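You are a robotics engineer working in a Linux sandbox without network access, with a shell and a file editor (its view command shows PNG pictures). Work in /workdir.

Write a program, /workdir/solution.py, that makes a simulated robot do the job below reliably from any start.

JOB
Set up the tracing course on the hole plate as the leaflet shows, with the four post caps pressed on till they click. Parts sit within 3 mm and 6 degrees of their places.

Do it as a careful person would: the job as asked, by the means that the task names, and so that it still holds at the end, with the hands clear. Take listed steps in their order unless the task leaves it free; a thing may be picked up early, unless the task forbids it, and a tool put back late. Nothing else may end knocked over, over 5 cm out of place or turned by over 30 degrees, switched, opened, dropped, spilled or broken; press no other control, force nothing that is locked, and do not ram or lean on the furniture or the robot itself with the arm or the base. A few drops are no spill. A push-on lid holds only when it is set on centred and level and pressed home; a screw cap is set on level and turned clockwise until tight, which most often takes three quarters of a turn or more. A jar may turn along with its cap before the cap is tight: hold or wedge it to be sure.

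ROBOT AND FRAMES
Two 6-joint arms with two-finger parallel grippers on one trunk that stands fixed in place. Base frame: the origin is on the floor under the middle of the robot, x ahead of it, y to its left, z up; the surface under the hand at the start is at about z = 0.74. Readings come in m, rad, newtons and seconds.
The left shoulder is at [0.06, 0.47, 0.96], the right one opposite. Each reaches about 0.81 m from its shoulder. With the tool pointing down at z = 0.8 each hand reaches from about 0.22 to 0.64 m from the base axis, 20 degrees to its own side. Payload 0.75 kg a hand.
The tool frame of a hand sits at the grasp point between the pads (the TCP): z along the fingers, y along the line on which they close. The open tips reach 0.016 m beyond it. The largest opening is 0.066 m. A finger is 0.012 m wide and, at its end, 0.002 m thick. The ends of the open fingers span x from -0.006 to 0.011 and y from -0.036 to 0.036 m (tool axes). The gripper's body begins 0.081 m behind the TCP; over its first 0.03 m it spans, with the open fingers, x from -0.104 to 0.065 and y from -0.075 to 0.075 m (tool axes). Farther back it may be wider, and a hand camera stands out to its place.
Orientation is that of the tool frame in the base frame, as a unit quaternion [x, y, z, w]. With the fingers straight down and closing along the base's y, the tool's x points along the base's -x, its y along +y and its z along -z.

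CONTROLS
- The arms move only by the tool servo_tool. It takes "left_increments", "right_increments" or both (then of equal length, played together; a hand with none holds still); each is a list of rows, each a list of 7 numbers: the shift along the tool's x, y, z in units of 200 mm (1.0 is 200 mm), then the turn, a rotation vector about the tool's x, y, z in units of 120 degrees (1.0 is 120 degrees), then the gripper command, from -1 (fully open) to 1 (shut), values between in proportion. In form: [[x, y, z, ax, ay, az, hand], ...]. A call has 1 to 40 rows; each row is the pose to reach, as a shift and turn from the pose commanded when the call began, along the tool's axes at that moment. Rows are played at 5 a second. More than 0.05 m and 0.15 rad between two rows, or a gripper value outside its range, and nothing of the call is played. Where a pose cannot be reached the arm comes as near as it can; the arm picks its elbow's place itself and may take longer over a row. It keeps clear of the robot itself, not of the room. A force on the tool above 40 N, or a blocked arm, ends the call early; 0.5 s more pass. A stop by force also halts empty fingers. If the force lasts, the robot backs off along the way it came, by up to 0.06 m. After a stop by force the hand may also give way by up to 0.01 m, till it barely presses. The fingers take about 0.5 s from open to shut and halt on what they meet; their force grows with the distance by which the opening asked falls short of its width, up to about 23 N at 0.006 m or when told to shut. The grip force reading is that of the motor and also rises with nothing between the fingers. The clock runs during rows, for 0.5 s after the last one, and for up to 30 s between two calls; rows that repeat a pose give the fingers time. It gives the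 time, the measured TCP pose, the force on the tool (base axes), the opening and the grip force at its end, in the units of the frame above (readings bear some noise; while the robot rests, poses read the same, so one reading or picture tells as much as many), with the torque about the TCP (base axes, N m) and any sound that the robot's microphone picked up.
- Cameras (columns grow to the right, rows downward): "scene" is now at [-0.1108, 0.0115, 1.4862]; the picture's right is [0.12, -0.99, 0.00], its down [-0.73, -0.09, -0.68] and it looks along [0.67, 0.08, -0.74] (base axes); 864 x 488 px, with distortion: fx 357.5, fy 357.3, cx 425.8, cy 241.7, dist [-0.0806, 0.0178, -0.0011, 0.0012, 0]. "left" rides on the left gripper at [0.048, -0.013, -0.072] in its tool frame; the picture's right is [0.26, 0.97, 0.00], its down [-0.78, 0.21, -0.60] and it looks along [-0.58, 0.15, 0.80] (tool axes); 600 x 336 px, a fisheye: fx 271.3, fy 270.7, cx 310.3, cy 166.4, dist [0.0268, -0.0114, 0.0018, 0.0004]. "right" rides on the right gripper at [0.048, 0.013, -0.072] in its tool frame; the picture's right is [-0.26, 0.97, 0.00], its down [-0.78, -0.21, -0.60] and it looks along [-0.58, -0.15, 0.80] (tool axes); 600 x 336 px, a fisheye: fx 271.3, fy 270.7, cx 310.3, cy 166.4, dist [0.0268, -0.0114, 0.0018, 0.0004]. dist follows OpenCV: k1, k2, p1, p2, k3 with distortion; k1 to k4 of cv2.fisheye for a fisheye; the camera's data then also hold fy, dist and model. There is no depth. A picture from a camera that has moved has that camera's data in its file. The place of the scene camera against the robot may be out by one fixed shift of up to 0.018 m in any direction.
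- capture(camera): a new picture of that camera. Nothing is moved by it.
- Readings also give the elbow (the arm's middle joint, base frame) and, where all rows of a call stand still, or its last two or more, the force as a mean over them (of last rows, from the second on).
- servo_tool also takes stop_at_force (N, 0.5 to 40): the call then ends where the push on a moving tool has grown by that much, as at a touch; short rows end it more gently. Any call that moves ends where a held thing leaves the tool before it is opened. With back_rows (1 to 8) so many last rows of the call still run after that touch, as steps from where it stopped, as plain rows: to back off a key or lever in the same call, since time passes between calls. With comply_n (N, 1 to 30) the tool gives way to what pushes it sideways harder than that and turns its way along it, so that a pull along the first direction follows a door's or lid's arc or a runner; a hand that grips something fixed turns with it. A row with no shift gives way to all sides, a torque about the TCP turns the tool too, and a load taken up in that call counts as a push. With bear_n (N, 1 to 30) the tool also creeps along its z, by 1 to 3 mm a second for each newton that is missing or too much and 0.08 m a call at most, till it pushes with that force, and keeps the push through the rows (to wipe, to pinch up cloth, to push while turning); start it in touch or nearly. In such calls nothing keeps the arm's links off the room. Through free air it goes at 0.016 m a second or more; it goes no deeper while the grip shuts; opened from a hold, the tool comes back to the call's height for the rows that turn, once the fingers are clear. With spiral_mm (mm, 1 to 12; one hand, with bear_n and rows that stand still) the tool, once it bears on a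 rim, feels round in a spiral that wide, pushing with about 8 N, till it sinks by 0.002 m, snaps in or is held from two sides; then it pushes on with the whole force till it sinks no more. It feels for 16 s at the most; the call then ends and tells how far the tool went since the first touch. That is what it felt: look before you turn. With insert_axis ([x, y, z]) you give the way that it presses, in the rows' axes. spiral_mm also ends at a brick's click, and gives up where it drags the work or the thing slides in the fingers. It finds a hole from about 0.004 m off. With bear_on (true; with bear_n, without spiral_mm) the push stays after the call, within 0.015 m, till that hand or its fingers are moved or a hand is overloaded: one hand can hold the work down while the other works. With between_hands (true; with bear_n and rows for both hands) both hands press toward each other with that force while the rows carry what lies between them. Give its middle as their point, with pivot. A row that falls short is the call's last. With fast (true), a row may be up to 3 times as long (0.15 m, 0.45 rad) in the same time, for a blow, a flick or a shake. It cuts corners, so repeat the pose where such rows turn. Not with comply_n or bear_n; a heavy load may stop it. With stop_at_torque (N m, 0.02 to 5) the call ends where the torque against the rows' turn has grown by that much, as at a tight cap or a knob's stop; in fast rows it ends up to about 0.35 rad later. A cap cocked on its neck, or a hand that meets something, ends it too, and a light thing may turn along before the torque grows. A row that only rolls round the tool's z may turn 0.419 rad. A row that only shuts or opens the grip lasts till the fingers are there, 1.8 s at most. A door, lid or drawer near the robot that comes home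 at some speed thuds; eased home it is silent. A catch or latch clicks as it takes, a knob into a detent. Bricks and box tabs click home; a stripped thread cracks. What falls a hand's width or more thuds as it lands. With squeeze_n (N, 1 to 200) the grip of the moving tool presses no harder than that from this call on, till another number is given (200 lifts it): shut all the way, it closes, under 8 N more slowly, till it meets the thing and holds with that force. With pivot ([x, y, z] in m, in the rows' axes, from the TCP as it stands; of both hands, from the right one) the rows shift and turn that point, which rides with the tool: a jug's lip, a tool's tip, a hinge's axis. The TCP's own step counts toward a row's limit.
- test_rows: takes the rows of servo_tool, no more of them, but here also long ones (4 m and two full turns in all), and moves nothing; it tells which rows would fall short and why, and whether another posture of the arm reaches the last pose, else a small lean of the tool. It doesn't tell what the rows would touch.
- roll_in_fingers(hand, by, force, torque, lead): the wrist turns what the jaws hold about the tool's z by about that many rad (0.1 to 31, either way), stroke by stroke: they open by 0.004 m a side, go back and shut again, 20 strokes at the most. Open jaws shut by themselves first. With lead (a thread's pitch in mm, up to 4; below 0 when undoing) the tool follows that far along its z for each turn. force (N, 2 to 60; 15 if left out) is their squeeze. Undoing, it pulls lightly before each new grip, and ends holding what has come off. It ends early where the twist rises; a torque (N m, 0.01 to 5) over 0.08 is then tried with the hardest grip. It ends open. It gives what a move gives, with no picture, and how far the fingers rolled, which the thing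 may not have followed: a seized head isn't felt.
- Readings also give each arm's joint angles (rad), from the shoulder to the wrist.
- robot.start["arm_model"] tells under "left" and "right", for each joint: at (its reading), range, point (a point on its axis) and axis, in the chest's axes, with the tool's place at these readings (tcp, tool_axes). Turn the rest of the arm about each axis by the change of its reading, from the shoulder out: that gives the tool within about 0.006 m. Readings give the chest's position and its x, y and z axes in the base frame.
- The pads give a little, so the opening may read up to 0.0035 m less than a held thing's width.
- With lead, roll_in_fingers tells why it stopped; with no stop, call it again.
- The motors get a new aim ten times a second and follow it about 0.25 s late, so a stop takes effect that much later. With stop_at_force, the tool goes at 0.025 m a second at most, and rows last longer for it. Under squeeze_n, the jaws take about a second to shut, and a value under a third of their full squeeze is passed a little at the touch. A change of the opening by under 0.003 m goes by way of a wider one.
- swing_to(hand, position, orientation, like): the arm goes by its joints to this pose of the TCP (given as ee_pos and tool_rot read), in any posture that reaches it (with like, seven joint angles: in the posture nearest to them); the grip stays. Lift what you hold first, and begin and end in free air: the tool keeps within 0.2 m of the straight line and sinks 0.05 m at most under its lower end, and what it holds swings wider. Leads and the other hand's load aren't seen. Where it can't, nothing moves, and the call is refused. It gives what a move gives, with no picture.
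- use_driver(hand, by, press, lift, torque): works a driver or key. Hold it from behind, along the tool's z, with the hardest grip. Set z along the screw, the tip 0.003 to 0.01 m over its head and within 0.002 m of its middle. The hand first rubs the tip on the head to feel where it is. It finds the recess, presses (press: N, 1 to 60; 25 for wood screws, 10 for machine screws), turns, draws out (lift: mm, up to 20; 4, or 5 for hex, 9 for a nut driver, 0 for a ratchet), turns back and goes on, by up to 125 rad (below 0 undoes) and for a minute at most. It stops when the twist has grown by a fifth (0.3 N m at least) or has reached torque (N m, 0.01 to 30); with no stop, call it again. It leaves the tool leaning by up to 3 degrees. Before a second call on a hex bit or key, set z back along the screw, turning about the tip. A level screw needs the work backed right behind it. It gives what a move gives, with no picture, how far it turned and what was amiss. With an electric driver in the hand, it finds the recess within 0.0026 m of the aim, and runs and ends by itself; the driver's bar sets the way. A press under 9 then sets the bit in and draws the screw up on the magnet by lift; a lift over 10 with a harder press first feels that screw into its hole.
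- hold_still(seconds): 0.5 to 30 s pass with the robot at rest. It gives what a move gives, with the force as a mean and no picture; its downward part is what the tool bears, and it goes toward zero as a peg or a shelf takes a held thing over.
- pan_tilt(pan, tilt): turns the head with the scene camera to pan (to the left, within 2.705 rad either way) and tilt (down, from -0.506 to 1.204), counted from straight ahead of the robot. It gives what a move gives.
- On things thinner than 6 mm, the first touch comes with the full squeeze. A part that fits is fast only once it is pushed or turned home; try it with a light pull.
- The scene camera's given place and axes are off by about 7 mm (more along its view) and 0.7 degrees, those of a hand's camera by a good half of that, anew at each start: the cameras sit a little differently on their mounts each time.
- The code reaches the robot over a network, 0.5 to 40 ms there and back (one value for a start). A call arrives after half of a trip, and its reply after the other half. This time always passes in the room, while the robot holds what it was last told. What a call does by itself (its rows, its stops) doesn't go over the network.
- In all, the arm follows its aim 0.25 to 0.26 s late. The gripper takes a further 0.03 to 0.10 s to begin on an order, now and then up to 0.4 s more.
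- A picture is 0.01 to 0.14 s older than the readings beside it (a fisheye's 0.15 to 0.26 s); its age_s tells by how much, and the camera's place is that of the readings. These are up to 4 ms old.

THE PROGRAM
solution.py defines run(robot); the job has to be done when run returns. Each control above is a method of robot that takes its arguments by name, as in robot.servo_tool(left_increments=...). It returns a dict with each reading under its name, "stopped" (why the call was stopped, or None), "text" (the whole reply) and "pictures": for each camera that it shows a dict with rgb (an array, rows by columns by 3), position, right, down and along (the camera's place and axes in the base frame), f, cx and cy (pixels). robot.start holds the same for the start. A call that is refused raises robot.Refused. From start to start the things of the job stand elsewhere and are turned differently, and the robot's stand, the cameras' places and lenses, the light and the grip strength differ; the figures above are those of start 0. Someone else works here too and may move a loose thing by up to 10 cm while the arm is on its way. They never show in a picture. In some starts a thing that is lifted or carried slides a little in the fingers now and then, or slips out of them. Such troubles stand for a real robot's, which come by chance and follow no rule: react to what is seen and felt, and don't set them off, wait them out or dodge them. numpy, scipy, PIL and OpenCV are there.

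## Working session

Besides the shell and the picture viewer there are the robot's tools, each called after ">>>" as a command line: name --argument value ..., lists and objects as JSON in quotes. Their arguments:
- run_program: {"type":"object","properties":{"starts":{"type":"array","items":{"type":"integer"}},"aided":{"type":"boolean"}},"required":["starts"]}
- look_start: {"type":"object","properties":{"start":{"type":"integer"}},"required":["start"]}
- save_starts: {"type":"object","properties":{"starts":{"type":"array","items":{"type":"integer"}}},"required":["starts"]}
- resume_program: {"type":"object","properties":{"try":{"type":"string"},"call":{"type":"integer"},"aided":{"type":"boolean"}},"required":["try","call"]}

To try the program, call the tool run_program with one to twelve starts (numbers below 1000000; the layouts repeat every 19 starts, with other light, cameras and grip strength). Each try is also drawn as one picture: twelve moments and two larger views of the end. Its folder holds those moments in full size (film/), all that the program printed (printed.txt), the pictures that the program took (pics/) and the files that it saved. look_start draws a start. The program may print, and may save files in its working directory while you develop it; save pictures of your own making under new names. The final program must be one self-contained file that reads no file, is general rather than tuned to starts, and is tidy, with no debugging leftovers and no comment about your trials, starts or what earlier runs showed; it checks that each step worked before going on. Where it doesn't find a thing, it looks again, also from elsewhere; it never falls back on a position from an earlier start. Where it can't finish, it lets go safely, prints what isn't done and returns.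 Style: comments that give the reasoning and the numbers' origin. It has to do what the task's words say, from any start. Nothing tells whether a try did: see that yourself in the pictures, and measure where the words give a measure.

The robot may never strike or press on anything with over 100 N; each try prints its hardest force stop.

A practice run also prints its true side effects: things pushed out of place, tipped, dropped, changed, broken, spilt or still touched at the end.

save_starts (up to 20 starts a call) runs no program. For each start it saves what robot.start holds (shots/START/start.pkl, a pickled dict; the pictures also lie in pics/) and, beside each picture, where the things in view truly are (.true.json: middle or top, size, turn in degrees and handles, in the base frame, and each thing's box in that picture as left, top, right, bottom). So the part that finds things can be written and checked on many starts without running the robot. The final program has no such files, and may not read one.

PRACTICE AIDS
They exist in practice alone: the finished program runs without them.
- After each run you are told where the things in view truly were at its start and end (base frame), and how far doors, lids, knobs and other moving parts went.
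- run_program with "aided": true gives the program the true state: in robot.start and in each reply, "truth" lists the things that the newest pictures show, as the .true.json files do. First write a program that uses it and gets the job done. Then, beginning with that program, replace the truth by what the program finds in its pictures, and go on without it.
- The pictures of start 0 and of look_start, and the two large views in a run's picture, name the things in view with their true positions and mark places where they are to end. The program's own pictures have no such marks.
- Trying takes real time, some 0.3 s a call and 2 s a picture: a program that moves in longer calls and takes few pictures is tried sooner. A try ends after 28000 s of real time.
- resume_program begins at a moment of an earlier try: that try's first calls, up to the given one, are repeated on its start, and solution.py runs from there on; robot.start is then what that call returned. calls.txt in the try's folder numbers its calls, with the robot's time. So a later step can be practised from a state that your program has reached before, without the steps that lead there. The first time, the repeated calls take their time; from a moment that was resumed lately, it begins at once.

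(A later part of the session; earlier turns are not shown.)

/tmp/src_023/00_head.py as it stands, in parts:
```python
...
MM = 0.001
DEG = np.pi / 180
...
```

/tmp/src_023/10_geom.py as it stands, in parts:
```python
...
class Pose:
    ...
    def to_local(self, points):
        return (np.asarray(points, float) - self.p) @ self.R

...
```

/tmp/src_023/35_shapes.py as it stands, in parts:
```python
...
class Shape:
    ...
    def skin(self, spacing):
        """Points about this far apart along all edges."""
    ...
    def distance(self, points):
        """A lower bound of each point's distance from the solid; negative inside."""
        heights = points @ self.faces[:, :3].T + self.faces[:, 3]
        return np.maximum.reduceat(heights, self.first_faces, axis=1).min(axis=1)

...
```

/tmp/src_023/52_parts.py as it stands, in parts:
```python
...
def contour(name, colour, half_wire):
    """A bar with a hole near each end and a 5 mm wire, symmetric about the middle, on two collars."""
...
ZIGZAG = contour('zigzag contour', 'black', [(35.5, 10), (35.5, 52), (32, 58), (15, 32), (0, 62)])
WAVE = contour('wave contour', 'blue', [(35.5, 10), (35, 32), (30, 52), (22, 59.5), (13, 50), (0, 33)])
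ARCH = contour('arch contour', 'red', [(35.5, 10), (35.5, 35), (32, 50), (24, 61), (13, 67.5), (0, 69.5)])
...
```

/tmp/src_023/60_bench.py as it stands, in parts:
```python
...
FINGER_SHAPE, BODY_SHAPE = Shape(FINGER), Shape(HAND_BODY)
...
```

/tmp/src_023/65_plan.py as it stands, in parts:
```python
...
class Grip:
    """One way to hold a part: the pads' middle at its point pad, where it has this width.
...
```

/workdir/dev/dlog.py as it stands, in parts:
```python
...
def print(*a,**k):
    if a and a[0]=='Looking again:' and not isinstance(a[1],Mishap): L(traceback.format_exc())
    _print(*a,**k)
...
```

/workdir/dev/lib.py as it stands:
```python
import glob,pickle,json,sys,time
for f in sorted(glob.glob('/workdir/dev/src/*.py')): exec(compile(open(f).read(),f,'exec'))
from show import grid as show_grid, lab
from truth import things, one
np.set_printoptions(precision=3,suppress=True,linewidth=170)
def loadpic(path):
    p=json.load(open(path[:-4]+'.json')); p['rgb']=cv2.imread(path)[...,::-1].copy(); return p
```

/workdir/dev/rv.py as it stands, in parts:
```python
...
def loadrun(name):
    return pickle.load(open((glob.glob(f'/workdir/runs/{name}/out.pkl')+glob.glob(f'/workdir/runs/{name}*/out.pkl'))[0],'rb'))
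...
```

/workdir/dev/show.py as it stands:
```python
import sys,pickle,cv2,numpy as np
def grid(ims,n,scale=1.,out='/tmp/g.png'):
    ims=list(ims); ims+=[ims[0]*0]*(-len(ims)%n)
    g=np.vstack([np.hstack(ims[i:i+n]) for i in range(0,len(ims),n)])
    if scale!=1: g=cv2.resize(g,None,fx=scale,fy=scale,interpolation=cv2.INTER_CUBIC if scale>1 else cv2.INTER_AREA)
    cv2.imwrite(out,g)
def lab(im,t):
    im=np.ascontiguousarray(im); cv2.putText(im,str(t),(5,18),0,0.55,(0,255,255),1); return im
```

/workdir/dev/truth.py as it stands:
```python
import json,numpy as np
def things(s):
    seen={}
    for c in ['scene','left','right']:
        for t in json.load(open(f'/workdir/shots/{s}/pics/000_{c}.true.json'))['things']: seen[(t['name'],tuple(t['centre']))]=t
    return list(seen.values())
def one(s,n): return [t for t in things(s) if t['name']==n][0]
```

```bash
cd /workdir/runs; grep -v "settle rot" 023_start73/log.txt | awk '/^t=582/{p=1} /^t=1556/{p=0} p' | grep -v "plate (" | cut -c1-330 | sed -n 1,70p
```

```text
t=582 zigzag contour at B4-E4 right tilt 10 turn 0 pad [0.  0.  7.5] cost 1.1 from [334  43 740] to [ 534 -129  792] q [ 60  56  58   7  58 -34] [36 50 59 -2 61  9] open [36. 36.]
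    #82 spot [ 1.3 -1.3  0.4] [ 0.5 -1.6 -0.1] 0.63
    #83 spot [ 0.5  1.6 -1.7] [ 0.1 -0.5 -0.1] 0.56
    #84 inhand [ 1.3 -0.9 -0.9] [-1.  -0.5  0.2] 0.51 gap 21.2
    #85 inhand [ 1.2  0.  -0.2] [ 0.3  0.5 -0.1] 0.64 gap 21.2
    #85 seat [-0.1 -0.5 -0.2] holes 3 nb [ 0.  -0.3  0.1]
      feel False #91 aim [0. 0.] swing 4 [-1.1,-0.1,-0.5;3.4,1.6|-1] [-0.8,0.0,0.0;0.5,-0.9|1] [0.6,0.5,0.5;-0.4,-1.1|2] [0.8,0.3,0.4;-3.0,-1.6|2] [-0.5,0.5,0.0;-2.9,-0.7|3] ~[-0.5,-0.6,0.6;-2.1,-11.8|-0]
    #92 inhand [-0.7 -0.1 -0.5] [-0.2  2.8 -0.2] 0.57 gap 21.2
    #92 seat [-0.  -0.3  0.4] holes 4 nb [-0.  -0.2  0.2]
      feel False #106 aim [-0.4  0.8] swing 10 [-0.1,0.2,0.0;2.1,2.8|-1] [2.7,1.2,0.1;1.4,2.3|0] ~[-0.9,1.7,1.0;-0.3,-1.9|-1] [1.2,0.9,0.4;-0.5,-0.9|0] ~[-0.4,1.3,0.5;-1.2,-1.5|-0] ~[0.2,0.4,-0.0;-3.1,-1.5|-1] ~[-0.5,1.2,-0.2;-3.3,-2.2|-1] ~[0.6,1.4,0.8;-3.6,-2.1|-0] ~[-0.5,2.1,0.6;-3.3,-2.0|0] ~[1.1,0.3,-0.1;-3.2,-2.1|-0] ~[-1.
    #107 inhand [0.2 0.1 0.1] [0.3 1.2 0.1] 0.59 gap 21.2
    #107 seat [ 0.3 -0.5  0.1] holes 3 nb [-0.1 -0.3  0.3]
      feel False #119 aim [-0.4  1.2] swing 14 [1.3,2.4,0.6;2.3,-0.5|-0] [0.8,1.4,0.1;1.2,-2.0|0] [0.8,2.5,0.8;1.1,-1.9|1] ~[1.0,1.7,0.4;-1.5,-1.9|-0] [0.5,2.0,0.7;-1.5,-1.8|1] ~[0.0,2.2,-0.2;-2.6,-1.7|0] ~[-0.0,2.5,1.8;-3.0,-2.0|1] ~[-0.5,0.6,-1.5;-3.0,-3.4|0] [-0.1,1.8,0.7;-2.7,-3.0|2] ~[-3.0,2.3,-1.0;-2.1,-9.1|1] ~[-0.8,1.8,-
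    #120 inhand [ 1.1  0.1 -0.1] [0.3 1.7 0.2] 0.60 gap 21.2
    #120 seat [ 0.2 -0.5  0.2] holes 4 nb [-0.2 -0.2  0.2]
      feel False #134 aim [ 0.  -1.2] swing 15 [3.4,-2.3,-0.3;3.5,3.8|1] [2.3,-2.1,0.5;2.2,1.3|1] [0.7,-2.4,0.2;-0.2,-2.2|-0] [0.9,-2.4,0.2;-0.1,-2.1|1] ~[1.8,-2.3,0.8;-1.0,-1.9|0] [2.1,-2.0,1.1;-1.7,-2.0|1] ~[2.5,-1.7,0.7;-2.8,-1.7|-0] ~[2.3,-4.4,-0.5;-2.8,-1.7|-0] ~[1.5,-2.2,-0.4;-2.7,-2.0|-0] ~[2.1,-2.9,0.5;-2.7,-2.0|0] ~[2.4
    #135 inhand [-0.  0.  0.] [ 0.  0. -0.] 0.60 gap 21.2
    #135 seat [ 0.1 -0.4  0.2] holes 4 nb [-0.  -0.   0.1]
      feel False #149 aim [ 0.  -1.2] swing 13 [-0.0,-2.2,0.5;3.2,2.7|-0] [-0.1,-2.2,0.5;1.9,1.2|0] [0.5,-2.0,0.7;-0.3,-0.8|0] [0.9,-1.9,0.9;-0.6,-0.9|2] ~[0.7,-1.4,1.1;-1.7,-2.1|0] [0.6,-1.3,1.0;-1.5,-2.0|1] ~[-0.0,-1.4,0.3;-2.7,-1.9|1] ~[0.4,-3.3,-0.2;-2.6,-2.1|2] ~[0.4,-1.7,0.6;-2.9,-2.1|2] ~[0.0,-1.8,0.7;-2.8,-1.9|2] ~[-0.4,
    #150 inhand [-0.2  0.   0.2] [-0.  -0.1 -0.1] 0.57 gap 21.2
    #150 seat [-0.1 -0.4  0.2] holes 4 nb [-0.2 -0.2  0.4]
      feel False #164 aim [-0.8  0.8] swing 12 [-0.8,1.6,0.3;2.2,1.4|-1] [-1.1,1.5,0.2;0.7,-0.4|-0] [-0.3,1.6,-0.4;-0.8,-1.6|-0] [1.0,2.3,1.3;-1.7,-1.8|1] [0.7,2.0,0.4;-2.0,-1.8|2] ~[1.4,1.2,0.1;-2.8,-1.9|0] ~[0.9,0.3,-1.5;-2.8,-1.9|0] ~[0.6,0.5,-0.6;-2.7,-1.9|0] ~[0.6,2.3,0.8;-2.6,-2.0|0] ~[0.4,1.6,-0.1;-2.8,-2.0|0] ~[-0.4,1.7,
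    #165 inhand [-1.1  0.1  0.3] [-0.1 -0.1 -0. ] 0.62 gap 21.2
    #165 seat [ 0.1 -0.4  0.3] holes 4 nb [-0.2 -0.4  0.4]
      feel False #179 aim [-0.8  0.8] swing 11 [-0.8,1.8,0.1;0.6,-0.0|-1] [1.3,0.8,-0.6;-0.7,-0.6|-1] [-0.8,0.6,-0.9;-1.2,-1.8|-0] ~[0.8,0.9,-0.1;-1.7,-1.9|-0] ~[-0.2,1.5,-0.3;-3.2,-2.0|-0] ~[-0.8,1.0,0.0;-3.1,-2.1|0] ~[-0.6,1.4,-0.7;-2.7,-1.7|1] ~[-0.1,1.7,0.7;-3.1,-2.3|1] ~[-0.5,0.8,-1.0;-2.9,-1.8|1] ~[1.4,0.4,-0.6;-3.0,-1.9|1
    #180 inhand [ 0.1 -0.  -0.1] [-0.1 -0.   0. ] 0.58 gap 21.2
    #180 seat [ 0.1 -0.5  0.4] holes 4 nb [-0.2 -0.3  0.5]
      feel False #191 aim [-1.2  0.8] swing 6 [-2.4,2.2,1.6;0.0,-1.4|-1] [-1.4,1.3,0.1;-1.2,-1.7|-0] [0.0,1.5,-0.6;-1.9,-1.9|0] ~[-0.2,1.5,0.5;-2.8,-2.2|-1] ~[-2.2,2.2,0.4;-2.8,-1.5|-1] ~[-2.0,2.7,0.9;-2.8,-1.2|-0] ~[-1.0,1.0,-1.6;-3.1,-1.1|0] ~[-0.8,0.3,-1.2;-4.8,-1.2|-0] ~[-2.9,0.1,-2.3;-7.6,-3.9|-0] [-0.8,0.9,-0.6;-9.2,-3.9|0
    #192 inhand [ 0.5 -0.  -0.2] [-0.  -0.2 -0. ] 0.58 gap 21.2
    #192 seat [ 0.1 -0.4  0.3] holes 4 nb [-0.  -0.1  0.1]
      feel False #206 aim [-1.2  0.8] swing 4 [-0.9,2.0,-0.3;3.7,3.2|-0] [-0.6,2.3,0.6;2.1,1.5|-0] [-1.3,1.3,-0.3;-0.6,-1.7|-0] [-0.9,1.3,-0.2;-0.9,-1.7|1] ~[-0.8,1.6,-0.3;-2.8,-1.6|1] ~[-0.4,0.9,-0.3;-3.2,-1.6|1] ~[-0.5,2.8,0.5;-3.5,-1.9|1] ~[-0.8,2.6,1.3;-3.2,-1.8|1] ~[-0.4,2.1,-0.5;-3.4,-1.8|1] ~[-1.0,0.9,-0.7;-3.1,-1.6|1] ~[
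    #207 inhand [-0. -0. -0.] [-0. -0. -0.] 0.64 gap 21.2
    #207 seat [-0.  -0.3  0.2] holes 4 nb [-0.  -0.2  0.3]
      feel False #221 aim [-1.6  0. ] swing 2 [-3.3,-1.0,0.3;0.7,-0.7|-1] [-1.8,-0.9,0.6;-0.6,-1.4|-0] [-0.3,-0.9,0.8;-1.4,-1.3|1] ~[-0.8,-0.7,1.3;-3.1,-1.9|-0] ~[-1.7,-1.1,0.2;-3.3,-1.6|-0] ~[-1.9,-0.3,1.7;-3.0,-1.5|-1] ~[-1.8,-1.1,-0.0;-2.9,-1.8|-0] ~[-2.4,-1.8,0.2;-2.8,-1.5|1] ~[-1.7,-0.9,0.2;-2.9,-1.6|1] ~[-2.4,-0.7,0.9;-3.0
    #222 inhand [ 0.1  0.  -0.1] [0.1 0.  0. ] 0.63 gap 21.2
    #222 seat [ 0.1 -0.2  0.2] holes 3 nb [-0.  -0.2  0.1]
      feel False #236 aim [-1.2  2. ] swing 2 [-0.7,2.2,0.5;2.0,1.4|-2] [-0.6,2.2,0.5;1.6,1.3|-0] ~[-1.1,1.6,0.7;-0.8,-1.5|-2] [-0.9,2.5,0.9;-0.9,-1.4|-1] ~[-0.9,2.3,1.7;-2.8,-1.4|-1] ~[-1.1,2.4,0.7;-2.9,-1.4|-1] ~[-0.2,2.1,1.0;-3.1,-1.8|-1] ~[-0.0,2.1,-0.0;-2.9,-1.6|-0] ~[-1.0,2.9,1.4;-3.1,-1.8|-0] ~[-0.8,2.4,0.9;-3.0,-1.8|0] ~
    #237 inhand [-0.2 -0.2  0.2] [-0.4 -0.1 -0.3] 0.62 gap 21.2
    #237 seat [-0.2 -0.5  0.2] holes 3 nb [-0.1 -0.2  0.2]
      feel False #246 aim [-1.6  0.8] swing 5 [-0.8,1.9,2.2;2.9,2.5|0] [-1.5,1.0,0.4;1.0,-0.0|0] [-1.0,1.3,1.1;-0.6,-1.4|0] [-0.6,0.9,0.8;-1.0,-1.6|1] ~[-1.2,0.7,0.2;-2.3,-1.7|1] ~[-2.1,1.6,2.1;-2.5,-1.0|1] ~[-0.3,0.7,0.2;-2.6,-2.3|1] [-0.8,1.3,1.0;-2.5,-3.2|2] ~[-1.8,1.0,1.4;-2.3,-10.7|-0]
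    #247 inhand [-0.4  0.1  0.3] [0.1 1.4 0. ] 0.61 gap 21.2
    #247 seat [-0.  -0.3  0.1] holes 3 nb [-0.  -0.2  0.2]
!! MISHAP the zigzag contour does not go in
      put_back aim [-95.6 244.8 -55.7] got [-93.8 246.  -49.1] sink 28.0 rot [-0.6 -0.8 63.2] F [-4 -8 11] -0.9,-1.1,9.9|-2 0.0,0.8,7.0|-1 1.1,1.6,6.7|3 1.0,1.8,6.7|4
    #253 plate None
survey #264 plate [506.  -76.1 762. ] -152.5 front 0.290 back 0.658 boards [([476.9, 218.1], -13), ([481.1, -335.9], -1)]
    arch c [511, 211, 768]; wave c [564, 198, 770]; zigzag [335, 43, 738]; cap [400, -410, 761]; cap [401, -309, 762]; cap [401, -360, 761]; cap [402, -260, 778]L; ring [399, 271, 761]; ring [382, 205, 762]
t=1580 zigzag contour at B4-E4 right tilt 25 turn 0 pad [0.  0.  7.5] cost 1.7 from [335  43 741] to [ 534 -129  792] q [ 57  49  77  24  35 -51] [37 41 80 -7 34 15] open [36. 36.]
    #264 spot [ 0.9 -0.4  0.3] [-1.2  0.1 -0.4] 0.55
    #265 spot [ 0.7  1.7 -1.1] [ 0.3 -0.7  0. ] 0.54
    #266 inhand [ 0.8 -0.1 -0.4] [-0.1 -0.   0.2] 0.58 gap 21.3
    #267 inhand [ 0.3  0.  -0.1] [ 0.1 -0.   0.1] 0.60 gap 21.3
    #267 seat [-0.1  0.1 -0.1] holes 4 nb [-0.1 -0.1  0.1]
      feel True #271 aim [0. 0.] swing 2 [-0.3,0.2,0.6;4.1,2.8|-0] [-0.0,-0.4,-0.5;0.4,-1.1|-1] [1.1,-0.7,-0.0;-3.4,-4.3|-1] [1.5,-0.6,-0.3;-5.3,-7.0|-1]
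      press aim [ 1.5 -0.4 -2.5] got [ 2.7 -0.4 -2. ] sink 28.0 rot [-0.3  1.3  0.6] F [-3 -3  6] 0.2,0.4,19.9|-0 1.5,1.5,15.9|1 -0.3,0.3,9.2|0 -0.1,0.2,3.2|0 1.1,1.1,2.2|1 1.4,1.0,1.6|2 1.2,0.6,1.5|3 1.1,0.7,0.5|5
    #272 inhand [-0.4  0.2  0.4] [ 0.  -1.5 -0.4] 0.53 gap 21.2
    #273 seat [-0.1 -0.1  0.1] holes 5 nb [-0.1 -0.2  0.2]
    #273 check True [ 0.3 -0.1  0. ]
```

```bash
cd /workdir/dev; cat rv.py; python3 rv.py 023_start73 85 88 105 163 z
```

```text
from lib import *
KINDS={k.name:k for k in (START_CONE,FINISH_CONE,BALL,TEACH,ZIGZAG,WAVE,ARCH,POST,RING,CAP)}
def loadrun(name):
    return pickle.load(open((glob.glob(f'/workdir/runs/{name}/out.pkl')+glob.glob(f'/workdir/runs/{name}*/out.pkl'))[0],'rb'))
def mkview(s):
    pic=dict(s['pic'],rgb=cv2.imdecode(s['pic']['rgb'],1)[...,::-1]); v=View(pic,Pose(*s['cam']),s['white'])
    v.free[cv2.dilate(paint(v,fingers(s['gap']),Pose(*s['tool'])),disc(4))>0]=0; return v
def draw(d,n,plate=None,crop=None,sc=1):
    s=d['shots'][n]; v=mkview(s); im=np.clip(v.rgb[...,::-1]*1.1,0,255).astype(np.uint8)
    if sc!=1: im=cv2.resize(im,None,fx=sc,fy=sc,interpolation=cv2.INTER_CUBIC)
    im=np.ascontiguousarray(im); P=lambda p:tuple(((p+0.5)*sc-0.5).round().astype(int).tolist())
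    for k,new,old in s['fits']:
        for p in outline(v,shape_at(KINDS[k],Pose(*new)),Pose(*new),6/sc)[1]: cv2.circle(im,P(p),1 if sc>1 else 0,(255,0,255),-1)
    if plate is not None:
        for p in v.project(plate.to_world(HOLE_POINTS)): cv2.circle(im,P(p),1,(0,255,0),-1)
    if crop: im=im[crop[1]*sc:crop[3]*sc,crop[0]*sc:crop[2]*sc]
    return lab(im,f"{n} {s['tag']}")
if __name__=='__main__':
    d=loadrun(sys.argv[1]); ns=[int(a) for a in sys.argv[2:] if a.isdigit()]
    pl=lambda n:Pose(*([e for e in d['events'] if e['n']<=n] or d['events'])[-1]['plate']) if 'p' in sys.argv and d['events'] else None
    if 'z' in sys.argv: show_grid([draw(d,n,pl(n),(170,20,430,300),2) for n in ns],3)
    else: show_grid([draw(d,n,pl(n),(40,0,560,336)) for n in ns],3)
```

View /tmp/g.png

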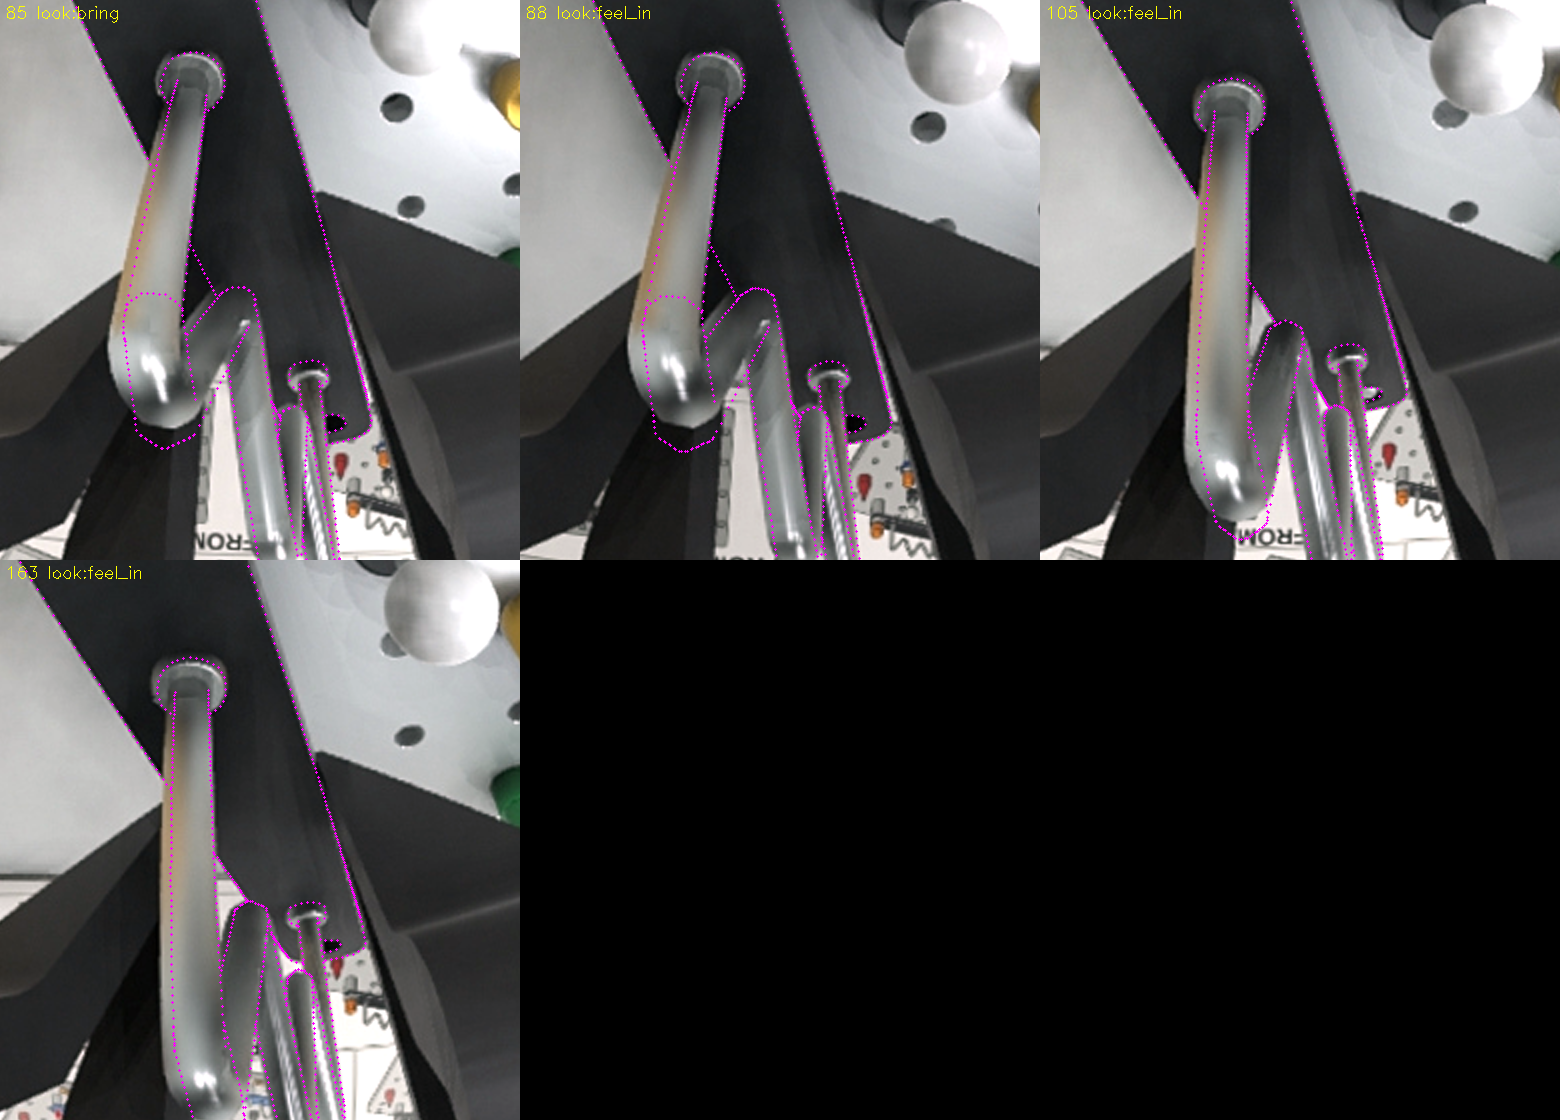

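```bash
cd /workdir/runs; grep -v "settle rot" 023_start62/log.txt | awk '/^t=.*arch/{p=1} /^t=.*ring/{p=0} p' | grep -v "plate (" | cut -c1-300 | sed -n 1,70p
```

```text
t=752 arch contour at B1-B4 left tilt 20 turn -150 pad [35.5  0.  21. ] cost 3.2 from [424 169 762] to [541  13 800] q [ 52  33  99 -27  50 102] [ 39  55  47   7  59 -21] open [19. 19.]
    #107 spot [-0.5  0.4 -0.9] [-0.2 -0.  -0.3] 0.73
    #108 spot [-0.2  0.2 -0.5] [-0.1  0.   0.1] 0.69
    #109 inhand [ 0.2 -0.8  2.2] [0.2 2.3 1.3] 0.83 gap 4.1
    #110 inhand [ 0.3 -0.1 -0.1] [ 1.5 -0.5  0.6] 0.81 gap 4.0
    #110 seat [-0.1 -0.5 -0.6] holes 3 nb [ 0.   0.3 -0.1]
      feel False #114 aim [0. 0.] swing 8 [-0.5,-0.7,-0.7;3.2,4.5|-0] [-1.2,-1.4,-1.5;2.9,3.6|0] [-1.1,-1.5,-0.6;2.1,2.4|1] [-1.5,0.5,-0.7;7.6,-3.6|-1]
    #115 inhand [-0.5 -4.6  2.5] [-1.8  2.8  6.7] 0.80 gap 4.3
    #115 seat [ 1.6 -2.1 -0.1] holes 4 nb [-0.   0.3  0.2]
!! MISHAP the arch contour does not sit in the fingers as it should
      put_back aim [163.1 112.1 -41.6] got [161.3 111.3 -37.2] sink 20.0 rot [-0.3 -0.5 90.5] F [ 1 -1 11] -0.5,0.3,12.7|-0 0.3,-0.9,8.0|1 0.9,-1.7,4.4|3 0.9,-1.6,4.4|9
survey #133 plate [481.3  11.1 762. ] -177.8 front 0.283 back 0.610 boards [([467.8, 269.5], 4), ([478.8, -280.3], 0)]
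    arch c [425, 169, 763]; cap [399, -356, 761]; cap [398, -306, 761]; cap [399, -255, 762]; cap [399, -205, 761]; ring [378, 297, 761]; ring [383, 229, 761]
t=864 arch contour at B1-B4 left tilt 30 turn 0 pad [0.  0.  7.5] cost 3.7 from [425 169 763] to [541  14 800] q [ 49  32 107 -49  32  93] [ 37  65  32  25  65 -59] open [36. 36.]
    #133 spot [ 2.2  0.4 -1.8] [ 0.1  0.  -0.1] 0.72
    #134 spot [-0.9  0.2 -0.5] [ 0.3 -0.9 -0.2] 0.72
    #135 inhand [-1.9  0.   0.8] [-0.7  0.6  0.3] 0.75 gap 21.2
    #136 inhand [ 0.3 -0.1  0.1] [-0.1  0.1 -0. ] 0.77 gap 21.2
    #136 seat [ 0.1 -1.   0.2] holes 5 nb [ 0.2 -0.2  0.2]
      >> 964.6 ['stopped in row 1 (left hand): the force on the tool passed its limit at 40 N (the readings are from after the stop); the commanded pose is now the measured one']
!! MISHAP the left arm was stopped: stopped in row 1 (left hand): the force on the tool passed its limit at 40 N (the readings are from after the stop); the commanded pose is now the measured one
      put_back aim [-163.5 -108.9  -42.4] got [-164.2 -108.7  -38.5] sink 20.0 rot [ 1.4  0.3 91.6] F [-5  5  8] -0.6,-0.4,11.5|4 -0.6,1.1,5.1|3 0.1,0.7,3.9|8
survey #161 plate [480.9  10.9 762. ] -177.7 front 0.283 back 0.609 boards [([467.9, 269.2], 4), ([478.3, -279.9], 0)]
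    arch c [428, 171, 761]; cap [400, -355, 762]; cap [399, -306, 762]; cap [399, -256, 761]; cap [399, -206, 761]; ring [378, 298, 762]; ring [383, 228, 761]
t=1014 arch contour at B1-B4 left tilt 20 turn -150 pad [35.5  0.  21. ] cost 3.9 from [428 171 762] to [541  13 800] q [ 51  33  98 -26  51 102] [ 39  55  47   7  59 -21] open [19. 19.]
    #161 spot [-0.3 -0.5 -0.2] [-0.6  0.3 -0. ] 0.73
    #162 spot [-0.2  0.7 -1.3] [-0.   0.   0.1] 0.70
    #163 inhand [-0.1 -0.9  2. ] [-0.8  2.6  1. ] 0.83 gap 3.9
    #164 inhand [ 0.2 -0.   0.1] [ 1.4 -0.3  0.5] 0.82 gap 4.1
    #164 seat [ 0.4 -0.6 -0.6] holes 4 nb [0.2 0.3 0.3]
      feel False #167 aim [0. 0.] swing 8 [-0.4,-11.6,2.8;11.0,-1.2|-1] [-0.7,-0.1,-0.4;2.1,1.2|-0] [-0.8,-0.2,-0.5;2.2,1.1|2] ~[-0.5,-0.7,-0.7;-4.5,-5.4|0] [1.7,2.3,2.0;-0.8,-0.2|2] ~[-1.0,0.8,0.6;-0.0,-0.8|3] ~[0.1,1.0,0.9;-0.8,3.9|4] [0.3,1.0,1.0;0.8,5.6|5] [-1.0,-1.4,-1.5;-1.0,2.9|6] [-0.8,-2.0,
    #168 inhand [-0.5 -3.   2. ] [-1.   2.6  4.2] 0.78 gap 4.0
    #168 seat [ 2.1 -1.5  0.4] holes 5 nb [ 2.1 -1.5  0.4]
!! MISHAP the arch contour does not sit in the fingers as it should
      put_back aim [164.1 108.1 -42. ] got [163.7 108.5 -38.1] sink 20.0 rot [ 0.2 -1.  91.8] F [-7  5 15] -0.5,-0.1,12.7|-0 -0.6,0.3,6.8|-0 -0.7,-0.0,4.2|3 -0.3,-0.3,3.9|9
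survey #186 plate [481.   11.3 762. ] -177.8 front 0.283 back 0.609 boards [([468.0, 269.5], 4), ([478.5, -280.6], 0)]
    arch c [430, 173, 760]; cap [399, -355, 761]; cap [399, -307, 760]; cap [400, -256, 761]; cap [400, -206, 761]; ring [378, 298, 762]; ring [383, 228, 762]
t=1146 arch contour at B1-B4 left tilt -35 turn 0 pad [-10.    0.    7.5] cost 4.3 from [430 173 762] to [541  14 800] q [30 59 56 20 94 33] [ 36  63  39  32  59 116] open [36. 36.]
    #186 spot [ 1.8 -2.6 -0.6] [0.1 0.3 0.3] 0.83
    #187 spot [-2.1  2.5 -0.9] [-0.2  0.3 -0.2] 0.73
    #188 spot [-0.3 -0.  -0.2] [ 0.2 -0.4 -0.2] 0.75
    #189 inhand [ 0.2  0.3 -0.3] [ 0.5 -0.6 -0.6] 0.59 gap 21.0
    #190 inhand [ 0.1 -0.1  0.4] [0.8 0.  0. ] 0.69 gap 21.0
    #190 seat [-0.7 -0.2 -1.4] holes 1 nb [-0.8  0.  -1.8]
      feel True #194 aim [0. 0.] swing 3 [-0.8,-14.3,0.7;7.1,-12.4|-6] [0.2,0.9,0.4;1.6,2.6|-0] ~[1.5,1.1,0.7;-2.3,-0.4|-1] [0.1,0.2,-0.2;-2.8,-2.0|-0] [0.6,1.3,0.8;-6.9,-5.3|-0]
      press aim [ 0.5  1.1 -2.5] got [-0.1  0.1  0.2] sink 20.0 rot [ 1.9 -0.6 -0.2] F [-10   8   7] 1.1,-0.8,13.6|2 -0.8,0.6,5.8|1 0.8,-0.6,3.2|2 0.9,-0.7,2.9|3 1.0,-0.7,2.7|5
    #195 inhand [0.1 0.  0. ] [ 0.1  0.3 -0. ] 0.63 gap 21.0
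    #196 seat [-0.2 -0.1 -0.7] holes 5 nb [-0.3  0.5 -0.3]
    #196 check True [-0.5  0.5  0. ]
```

```bash
cd /workdir/runs; awk '/^t=752/{p=1} /^t=.*ring/{p=0} p' 023_start62/log.txt | grep -E "settle|^t=|feel|>>" | cut -c1-420; grep -n "96[0-9]\.\|95[0-9]\." 023_start62/calls.txt | tail -14 | cut -c1-300
```

```text
t=752 arch contour at B1-B4 left tilt 20 turn -150 pad [35.5  0.  21. ] cost 3.2 from [424 169 762] to [541  13 800] q [ 52  33  99 -27  50 102] [ 39  55  47   7  59 -21] open [19. 19.]
      settle rot [ 0.5  2.  -0.1] -0.8,-0.6,0.5|-1
      feel False #114 aim [0. 0.] swing 8 [-0.5,-0.7,-0.7;3.2,4.5|-0] [-1.2,-1.4,-1.5;2.9,3.6|0] [-1.1,-1.5,-0.6;2.1,2.4|1] [-1.5,0.5,-0.7;7.6,-3.6|-1]
      settle rot [-2.8 -3.1 -0. ] -1.3,0.5,1.3|-9 0.4,-0.1,-1.3|-2
t=864 arch contour at B1-B4 left tilt 30 turn 0 pad [0.  0.  7.5] cost 3.7 from [425 169 763] to [541  14 800] q [ 49  32 107 -49  32  93] [ 37  65  32  25  65 -59] open [36. 36.]
      >> 964.6 ['stopped in row 1 (left hand): the force on the tool passed its limit at 40 N (the readings are from after the stop); the commanded pose is now the measured one']
      settle rot [ 0.7 -0.2 -0.3] -1.2,1.0,21.2|-0 -0.4,0.8,21.5|2 -0.6,0.3,15.2|0~ 2.5,-1.2,19.4|2 1.1,0.7,19.5|3~ 0.8,0.3,21.6|4~ 1.0,-0.2,23.6|5 -2.0,1.6,18.9|6 -0.5,0.6,0.1|3
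t=1014 arch contour at B1-B4 left tilt 20 turn -150 pad [35.5  0.  21. ] cost 3.9 from [428 171 762] to [541  13 800] q [ 51  33  98 -26  51 102] [ 39  55  47   7  59 -21] open [19. 19.]
      feel False #167 aim [0. 0.] swing 8 [-0.4,-11.6,2.8;11.0,-1.2|-1] [-0.7,-0.1,-0.4;2.1,1.2|-0] [-0.8,-0.2,-0.5;2.2,1.1|2] ~[-0.5,-0.7,-0.7;-4.5,-5.4|0] [1.7,2.3,2.0;-0.8,-0.2|2] ~[-1.0,0.8,0.6;-0.0,-0.8|3] ~[0.1,1.0,0.9;-0.8,3.9|4] [0.3,1.0,1.0;0.8,5.6|5] [-1.0,-1.4,-1.5;-1.0,2.9|6] [-0.8,-2.0,-0.2;4.1,5.3|1] [-1.7,-0.9,-0.1;6.9,1.9|-0] [-0.7,-0.1,-0.3;9.8,-0.2|-1]
      settle rot [-1.7 -2.2  0. ] 0.5,0.3,10.3|-4 -1.7,1.8,-15.4|-6 0.1,0.5,-1.8|-1
t=1146 arch contour at B1-B4 left tilt -35 turn 0 pad [-10.    0.    7.5] cost 4.3 from [430 173 762] to [541  14 800] q [30 59 56 20 94 33] [ 36  63  39  32  59 116] open [36. 36.]
      settle rot [-0.6  0.7  0.1] -1.1,0.1,1.5|1 -0.9,0.0,1.5|1 -0.3,0.1,1.6|-0 0.0,-0.0,1.6|0 0.0,-0.0,1.6|1 0.0,-0.1,1.4|1 -0.1,0.1,1.7|2 -0.0,0.0,1.5|1 0.1,0.1,1.6|2 0.1,0.0,1.6|2 0.2,0.1,1.6|2 0.1,0.0,1.7|3 0.1,0.1,1.8|1 0.1,0.1,1.8|3 0.1,0.1,1.7|3 -0.0,0.1,1.8|3 -0.0,0.1,1.7|3 0.1,0.1,1.6|3
      feel True #194 aim [0. 0.] swing 3 [-0.8,-14.3,0.7;7.1,-12.4|-6] [0.2,0.9,0.4;1.6,2.6|-0] ~[1.5,1.1,0.7;-2.3,-0.4|-1] [0.1,0.2,-0.2;-2.8,-2.0|-0] [0.6,1.3,0.8;-6.9,-5.3|-0]
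785:785 952.3 s capture
786:786 957.9 s servo_tool
787:787 958.9 s hold_still
788:788 959.0 s capture
789:789 960.0 s servo_tool
790:790 961.1 s hold_still
791:791 961.1 s capture
792:792 962.2 s servo_tool
793:793 963.2 s hold_still
794:794 963.2 s capture
795:795 964.6 s servo_tool
796:796 965.3 s servo_tool
797:797 966.2 s servo_tool
798:798 967.2 s servo_tool
```

```bash
cd /workdir/dev; python3 - <<'E'
import pickle,numpy as np
np.set_printoptions(precision=1,suppress=True,linewidth=200)
from rv import *
d=loadrun('023_start62')
for n in range(135,147): print(n,d['shots'][n]['tag'],round(d['shots'][n]['t'],1),np.degrees(d['shots'][n]['q']), d['shots'][n]['tool'][0]*1000)
E
python3 rv.py 023_start62 136 138 140 142 143 144
```

```text
135 look:check_plate 922.4 [ 28.226  55.147  30.63   23.224  77.607 -61.578] [578.251 109.297 928.375]
136 look:bring 929.6 [ 38.178  66.191  24.824  21.02   68.185 -54.302] [541.835  12.331 845.29 ]
137 look:feel_in 934.2 [ 38.173  66.971  24.409  21.504  67.731 -55.11 ] [542.107  10.625 839.994]
138 look:feel_in 936.5 [ 38.174  66.819  24.699  21.509  67.607 -55.164] [541.965  10.765 840.04 ]
139 look:feel_in 943.3 [ 38.196  67.153  25.295  21.706  66.799 -55.281] [541.698  10.399 833.465]
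140 look:feel_in 945.5 [ 38.203  67.019  24.929  21.72   66.282 -55.704] [544.315   8.588 837.87 ]
141 look:feel_in 952.2 [ 38.16   66.914  24.932  21.412  67.106 -54.994] [542.961  10.88  837.841]
142 look:feel_in 958.9 [ 38.166  66.94   24.558  21.49   67.279 -54.606] [543.179  10.231 839.835]
143 look:feel_in 961.1 [ 38.17   66.92   24.293  21.483  67.497 -54.473] [543.233  10.036 841.523]
144 look:feel_in 963.2 [ 38.173  66.813  24.822  21.593  67.801 -54.377] [540.958  11.12  839.261]
145 sweep:survey 990.8 [ 49.231  -6.238 129.073  -2.119  54.38   -2.098] [245.234 262.976 901.233]
146 sweep:survey 993.2 [ 38.901   5.691 114.481  -2.415  56.985   2.115] [335.145 257.325 901.024]
```

View /tmp/g.png

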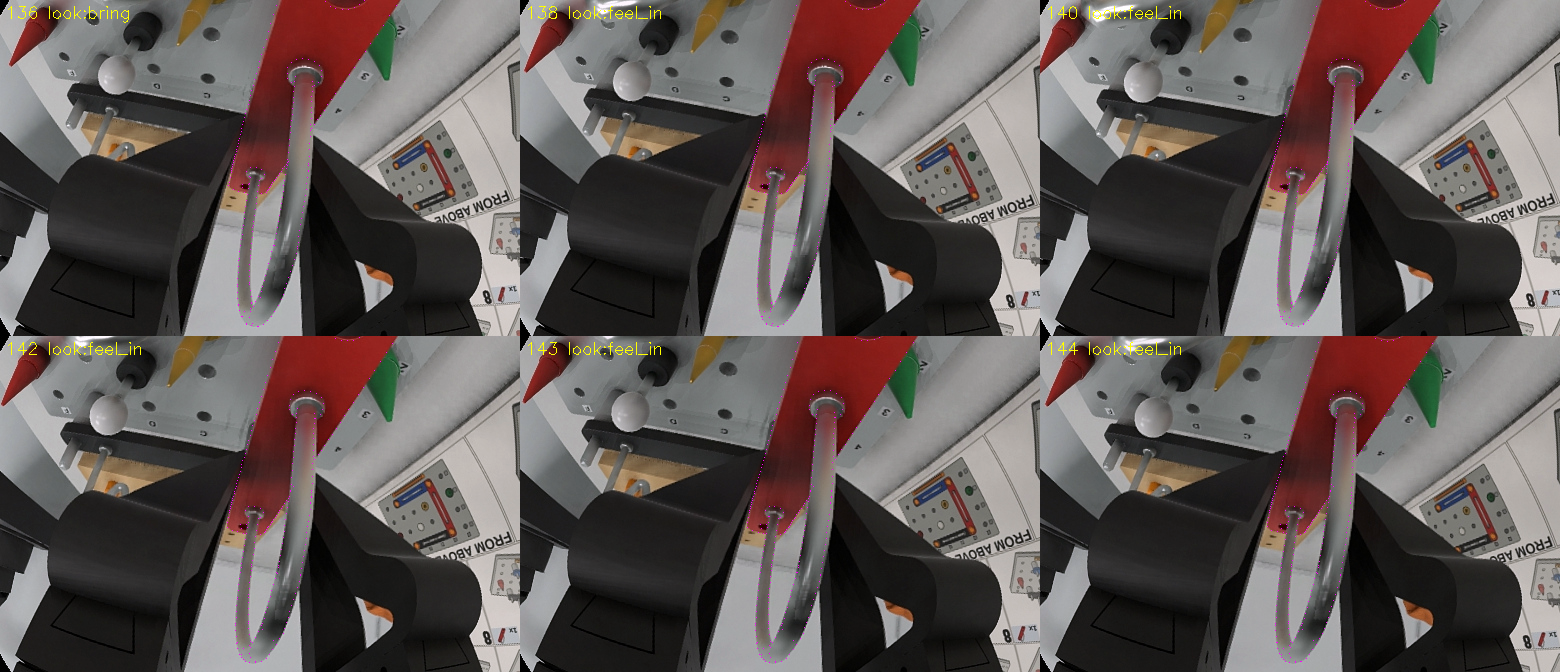

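```bash
cd /workdir/dev; python3 rv.py 023_start62 110 113 114 115 116 167 168 169 
```

```text
(no output)
```

View /tmp/g.png

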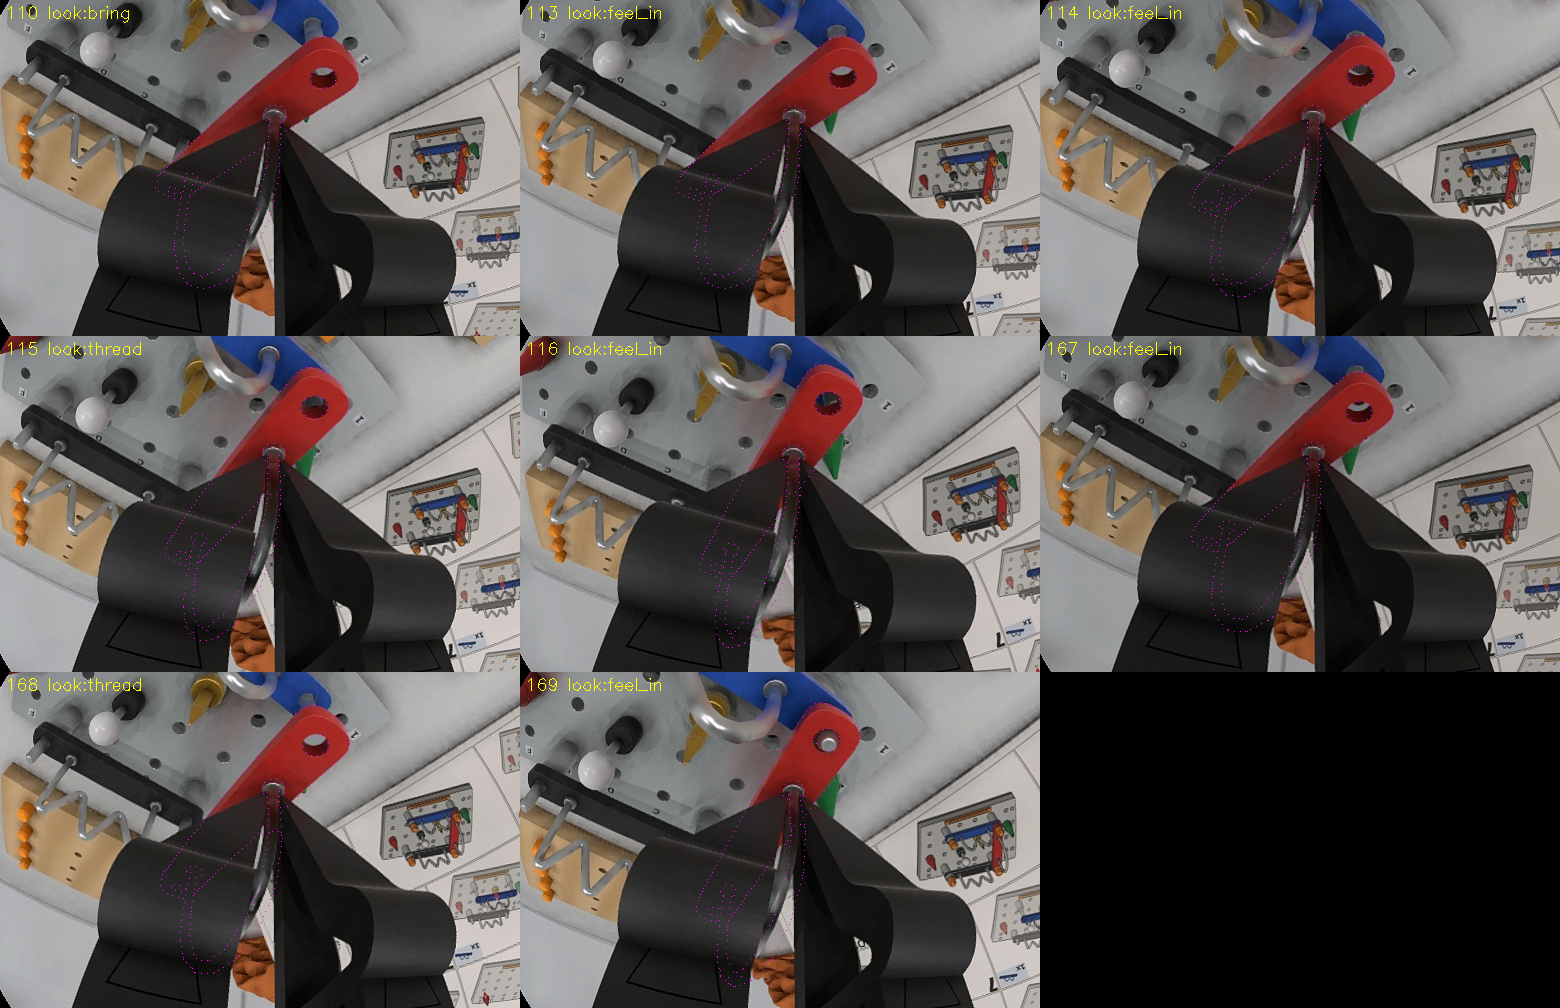

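```bash
cd /workdir/dev; cat > t_leg.py <<'E'
from lib import *
import re,glob
K={'zigzag':ZIGZAG,'wave':WAVE,'arch':ARCH}
def clear(kind,g):
    pts=kind.shape.skin(2*MM); pts=pts[np.linalg.norm(pts-g.pad,axis=1)>0.016]
    l=g.pose.to_local(pts); f=np.c_[l[:,0],np.abs(l[:,1])-0.002,l[:,2]]
    d=FINGER_SHAPE.distance(f); return d.min()/MM, pts[d.argmin()]/MM
rows=[]
for f in sorted(glob.glob('/workdir/runs/02[0-9]_*/log.txt')):
    L=open(f).read().split('\n')
    for i,l in enumerate(L):
        m=re.match(r't=\d+ (stage )?(\w+) contour.* (left|right) tilt (\S+) turn (\S+) pad \[\s*(\S+)\s+(\S+)\s+(\S+?)\s*\].*q (\[.*?\]) (\[.*?\])',l)
        if not m or m[1]: continue
        j=i+1
        while j<len(L) and not L[j].startswith('t='): j+=1
        blk=L[i:j]; feels=[b for b in blk if b.strip().startswith('feel')]; mis=[b for b in blk if 'MISHAP' in b]
        if not feels and not mis: continue
        x,h=float(m[6]),float(m[8]); tilt,turn=float(m[4]),float(m[5])
        g=Grip(0,np.array([x,0,h])*MM,5*MM,tilt*DEG,turn*DEG,False)
        c=clear(K[m[2]],g) if x>30 else (9,0)
        ih=[b for b in blk if 'inhand' in b]
        rows.append((x>30,c[0],f.split('/')[3],m[2],tilt,turn,x,h,m[10].split()[-4] if 1 else '',len(feels),mis[0][10:60] if mis else '',re.sub(r'\s+',' ',ih[0][ih[0].index('['):]) if ih else ''))
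for r in sorted(rows):
    if r[0] or r[9]>1 or r[10]: print('%.1f'%r[1],*r[2:])
print(sum(not r[0] for r in rows),'bar grips')
E
python3 t_leg.py
```

```text
9.0 022_start40 wave 5.0 0.0 0.0 1.5 49 2  [0.1 0. 0.2] [ 0.4 -0.2 -0.2] 0.68 gap 21.5
9.0 022_start46 zigzag 10.0 0.0 0.0 1.5 41 4 the zigzag contour has slipped from the grip [-1.5 0.7 -6. ] [ 0.5 -1. -0.3] 0.57 gap 21.1
9.0 022_start50 arch 5.0 0.0 -10.0 1.5 48 3  [-0.1 0.8 0.7] [ 0. 1. -0.3] 0.81 gap 21.0
9.0 023_start60 zigzag 30.0 0.0 -20.0 1.5 42 0 the left arm was stopped: stopped in row 2 (left h 
9.0 023_start62 arch 30.0 0.0 0.0 7.5 32 0 the left arm was stopped: stopped in row 1 (left h [-1.9 0. 0.8] [-0.7 0.6 0.3] 0.75 gap 21.2
9.0 023_start73 zigzag 10.0 0.0 0.0 7.5 59 12 the zigzag contour does not go in [ 1.3 -0.9 -0.9] [-1. -0.5 0.2] 0.51 gap 21.2
9.0 023_start74 wave 25.0 0.0 -10.0 1.5 45 2  [-1. 0.9 0.4] [0.5 0.1 0.1] 0.67 gap 21.2
-0.8 023_start60 arch 20.0 -150.0 35.5 21.0 42 1  [ 1.1 -0.8 -0.5] [ 1. -0.1 1.7] 0.78 gap 3.5
-0.8 023_start62 arch 20.0 -150.0 35.5 21.0 47 1 the arch contour does not sit in the fingers as it [ 0.2 -0.8 2.2] [0.2 2.3 1.3] 0.83 gap 4.1
-0.8 023_start62 arch 20.0 -150.0 35.5 21.0 47 1 the arch contour does not sit in the fingers as it [-0.1 -0.9 2. ] [-0.8 2.6 1. ] 0.83 gap 3.9
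-0.4 022_start50 wave 35.0 135.0 35.5 27.0 49 1  [-0.7 2.5 -0.1] [-0.9 0.3 -5.6] 0.71 gap 4.0
0.1 022_start46 wave 30.0 -150.0 35.5 21.0 46 1  [0.8 0.3 0.6] [ 2.3 0.5 -0.7] 0.80 gap 3.7
0.1 022_start52 wave 30.0 -150.0 35.5 21.0 37 1  [0.8 0.2 1.7] [ 2.3 0.9 -0. ] 0.79 gap 3.7
0.2 023_start73 wave 30.0 150.0 35.5 21.0 44 3 the wave contour does not sit in the fingers as it [-0.1 0.4 -0.3] [-0.8 -0.1 -0.1] 0.69 gap 4.0
0.8 023_start60 zigzag 20.0 165.0 35.5 21.0 43 2  [ 3.1 -0.5 2.8] [-0.6 1.7 -1.1] 0.73 gap 3.6
1.2 022_start39 wave 35.0 165.0 35.5 27.0 40 2  [-0.5 -0.5 1.7] [-0.5 1.5 0.2] 0.79 gap 4.2
1.2 023_start58 wave 35.0 165.0 35.5 27.0 40 1 the wave contour does not sit in the fingers as it [ 0.4 0.1 -0.3] [ 0.6 0.2 -0.7] 0.74 gap 3.8
1.2 023_start58 wave 35.0 165.0 35.5 27.0 40 7 the wave contour does not sit in the fingers as it [-1.8 -0.2 4.2] [0.6 2.5 0.6] 0.74 gap 3.8
1.2 023_start58 wave 35.0 165.0 35.5 27.0 41 5  [ 0.1 -0.6 -0.4] [-0.1 -0.4 0.5] 0.76 gap 3.8
1.2 023_start74 zigzag 45.0 -150.0 35.5 27.0 47 1  [1.7 0.1 0.4] [ 1.3 -0.6 -0. ] 0.73 gap 3.9
1.4 022_start43 wave 10.0 0.0 35.5 21.0 43 1 the wave contour does not sit in the fingers as it [ 1.4 -0.2 -0.6] [ 0.5 -2.9 0.9] 0.70 gap 3.9
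1.4 022_start52 arch 10.0 0.0 35.5 21.0 74 1  [ 2.6 0.7 -2.1] [ 0.3 -1.1 0.1] 0.81 gap 3.6
1.4 022_start40 zigzag 30.0 -165.0 35.5 21.0 45 4  [-0.2 0.1 0.9] [ 1.4 0.7 -0.4] 0.76 gap 4.0
1.4 022_start48 zigzag 30.0 165.0 35.5 21.0 46 0 the left arm was stopped: stopped in row 10 (left  
1.4 023_start67 zigzag 30.0 165.0 35.5 21.0 46 1  [-0.7 -0.8 0.8] [-0.3 1.5 0.2] 0.75 gap 3.9
1.5 022_start43 zigzag 20.0 0.0 35.5 21.0 48 1 the zigzag contour does not sit in the fingers as  [ 3.5 -0.5 -1.1] [-1.4 -4.9 -0.3] 0.78 gap 3.8
1.5 022_start43 zigzag 0.0 0.0 35.5 21.0 49 1  [-1.8 0.1 0.7] [-0.4 1. -1. ] 0.59 gap 3.9
1.7 023_start68 wave 45.0 -150.0 35.5 27.0 38 1  [ 0.6 -0.3 0.6] [2.2 0.2 0.7] 0.71 gap 4.0
1.8 023_start73 arch 45.0 165.0 35.5 27.0 51 3 the arch contour does not sit in the fingers as it [-0.5 0.3 -0.5] [-0. 0. -0.3] 0.73 gap 3.6
1.8 023_start73 arch 45.0 165.0 35.5 27.0 52 1  [ 0.5 0.1 -0.4] [ 0. -0.4 -0.2] 0.71 gap 3.9
2.6 023_start72 wave 45.0 180.0 35.5 27.0 37 2 the wave contour does not sit in the fingers as it [ 0.1 -0.3 0.6] [0.4 0.5 0.3] 0.74 gap 4.0
4.6 023_start64 wave 55.0 -165.0 35.5 27.0 38 1  [ 0.4 -0.4 -0.4] [ 0.6 -0.3 -0.9] 0.65 gap 3.9
41 bar grips
```

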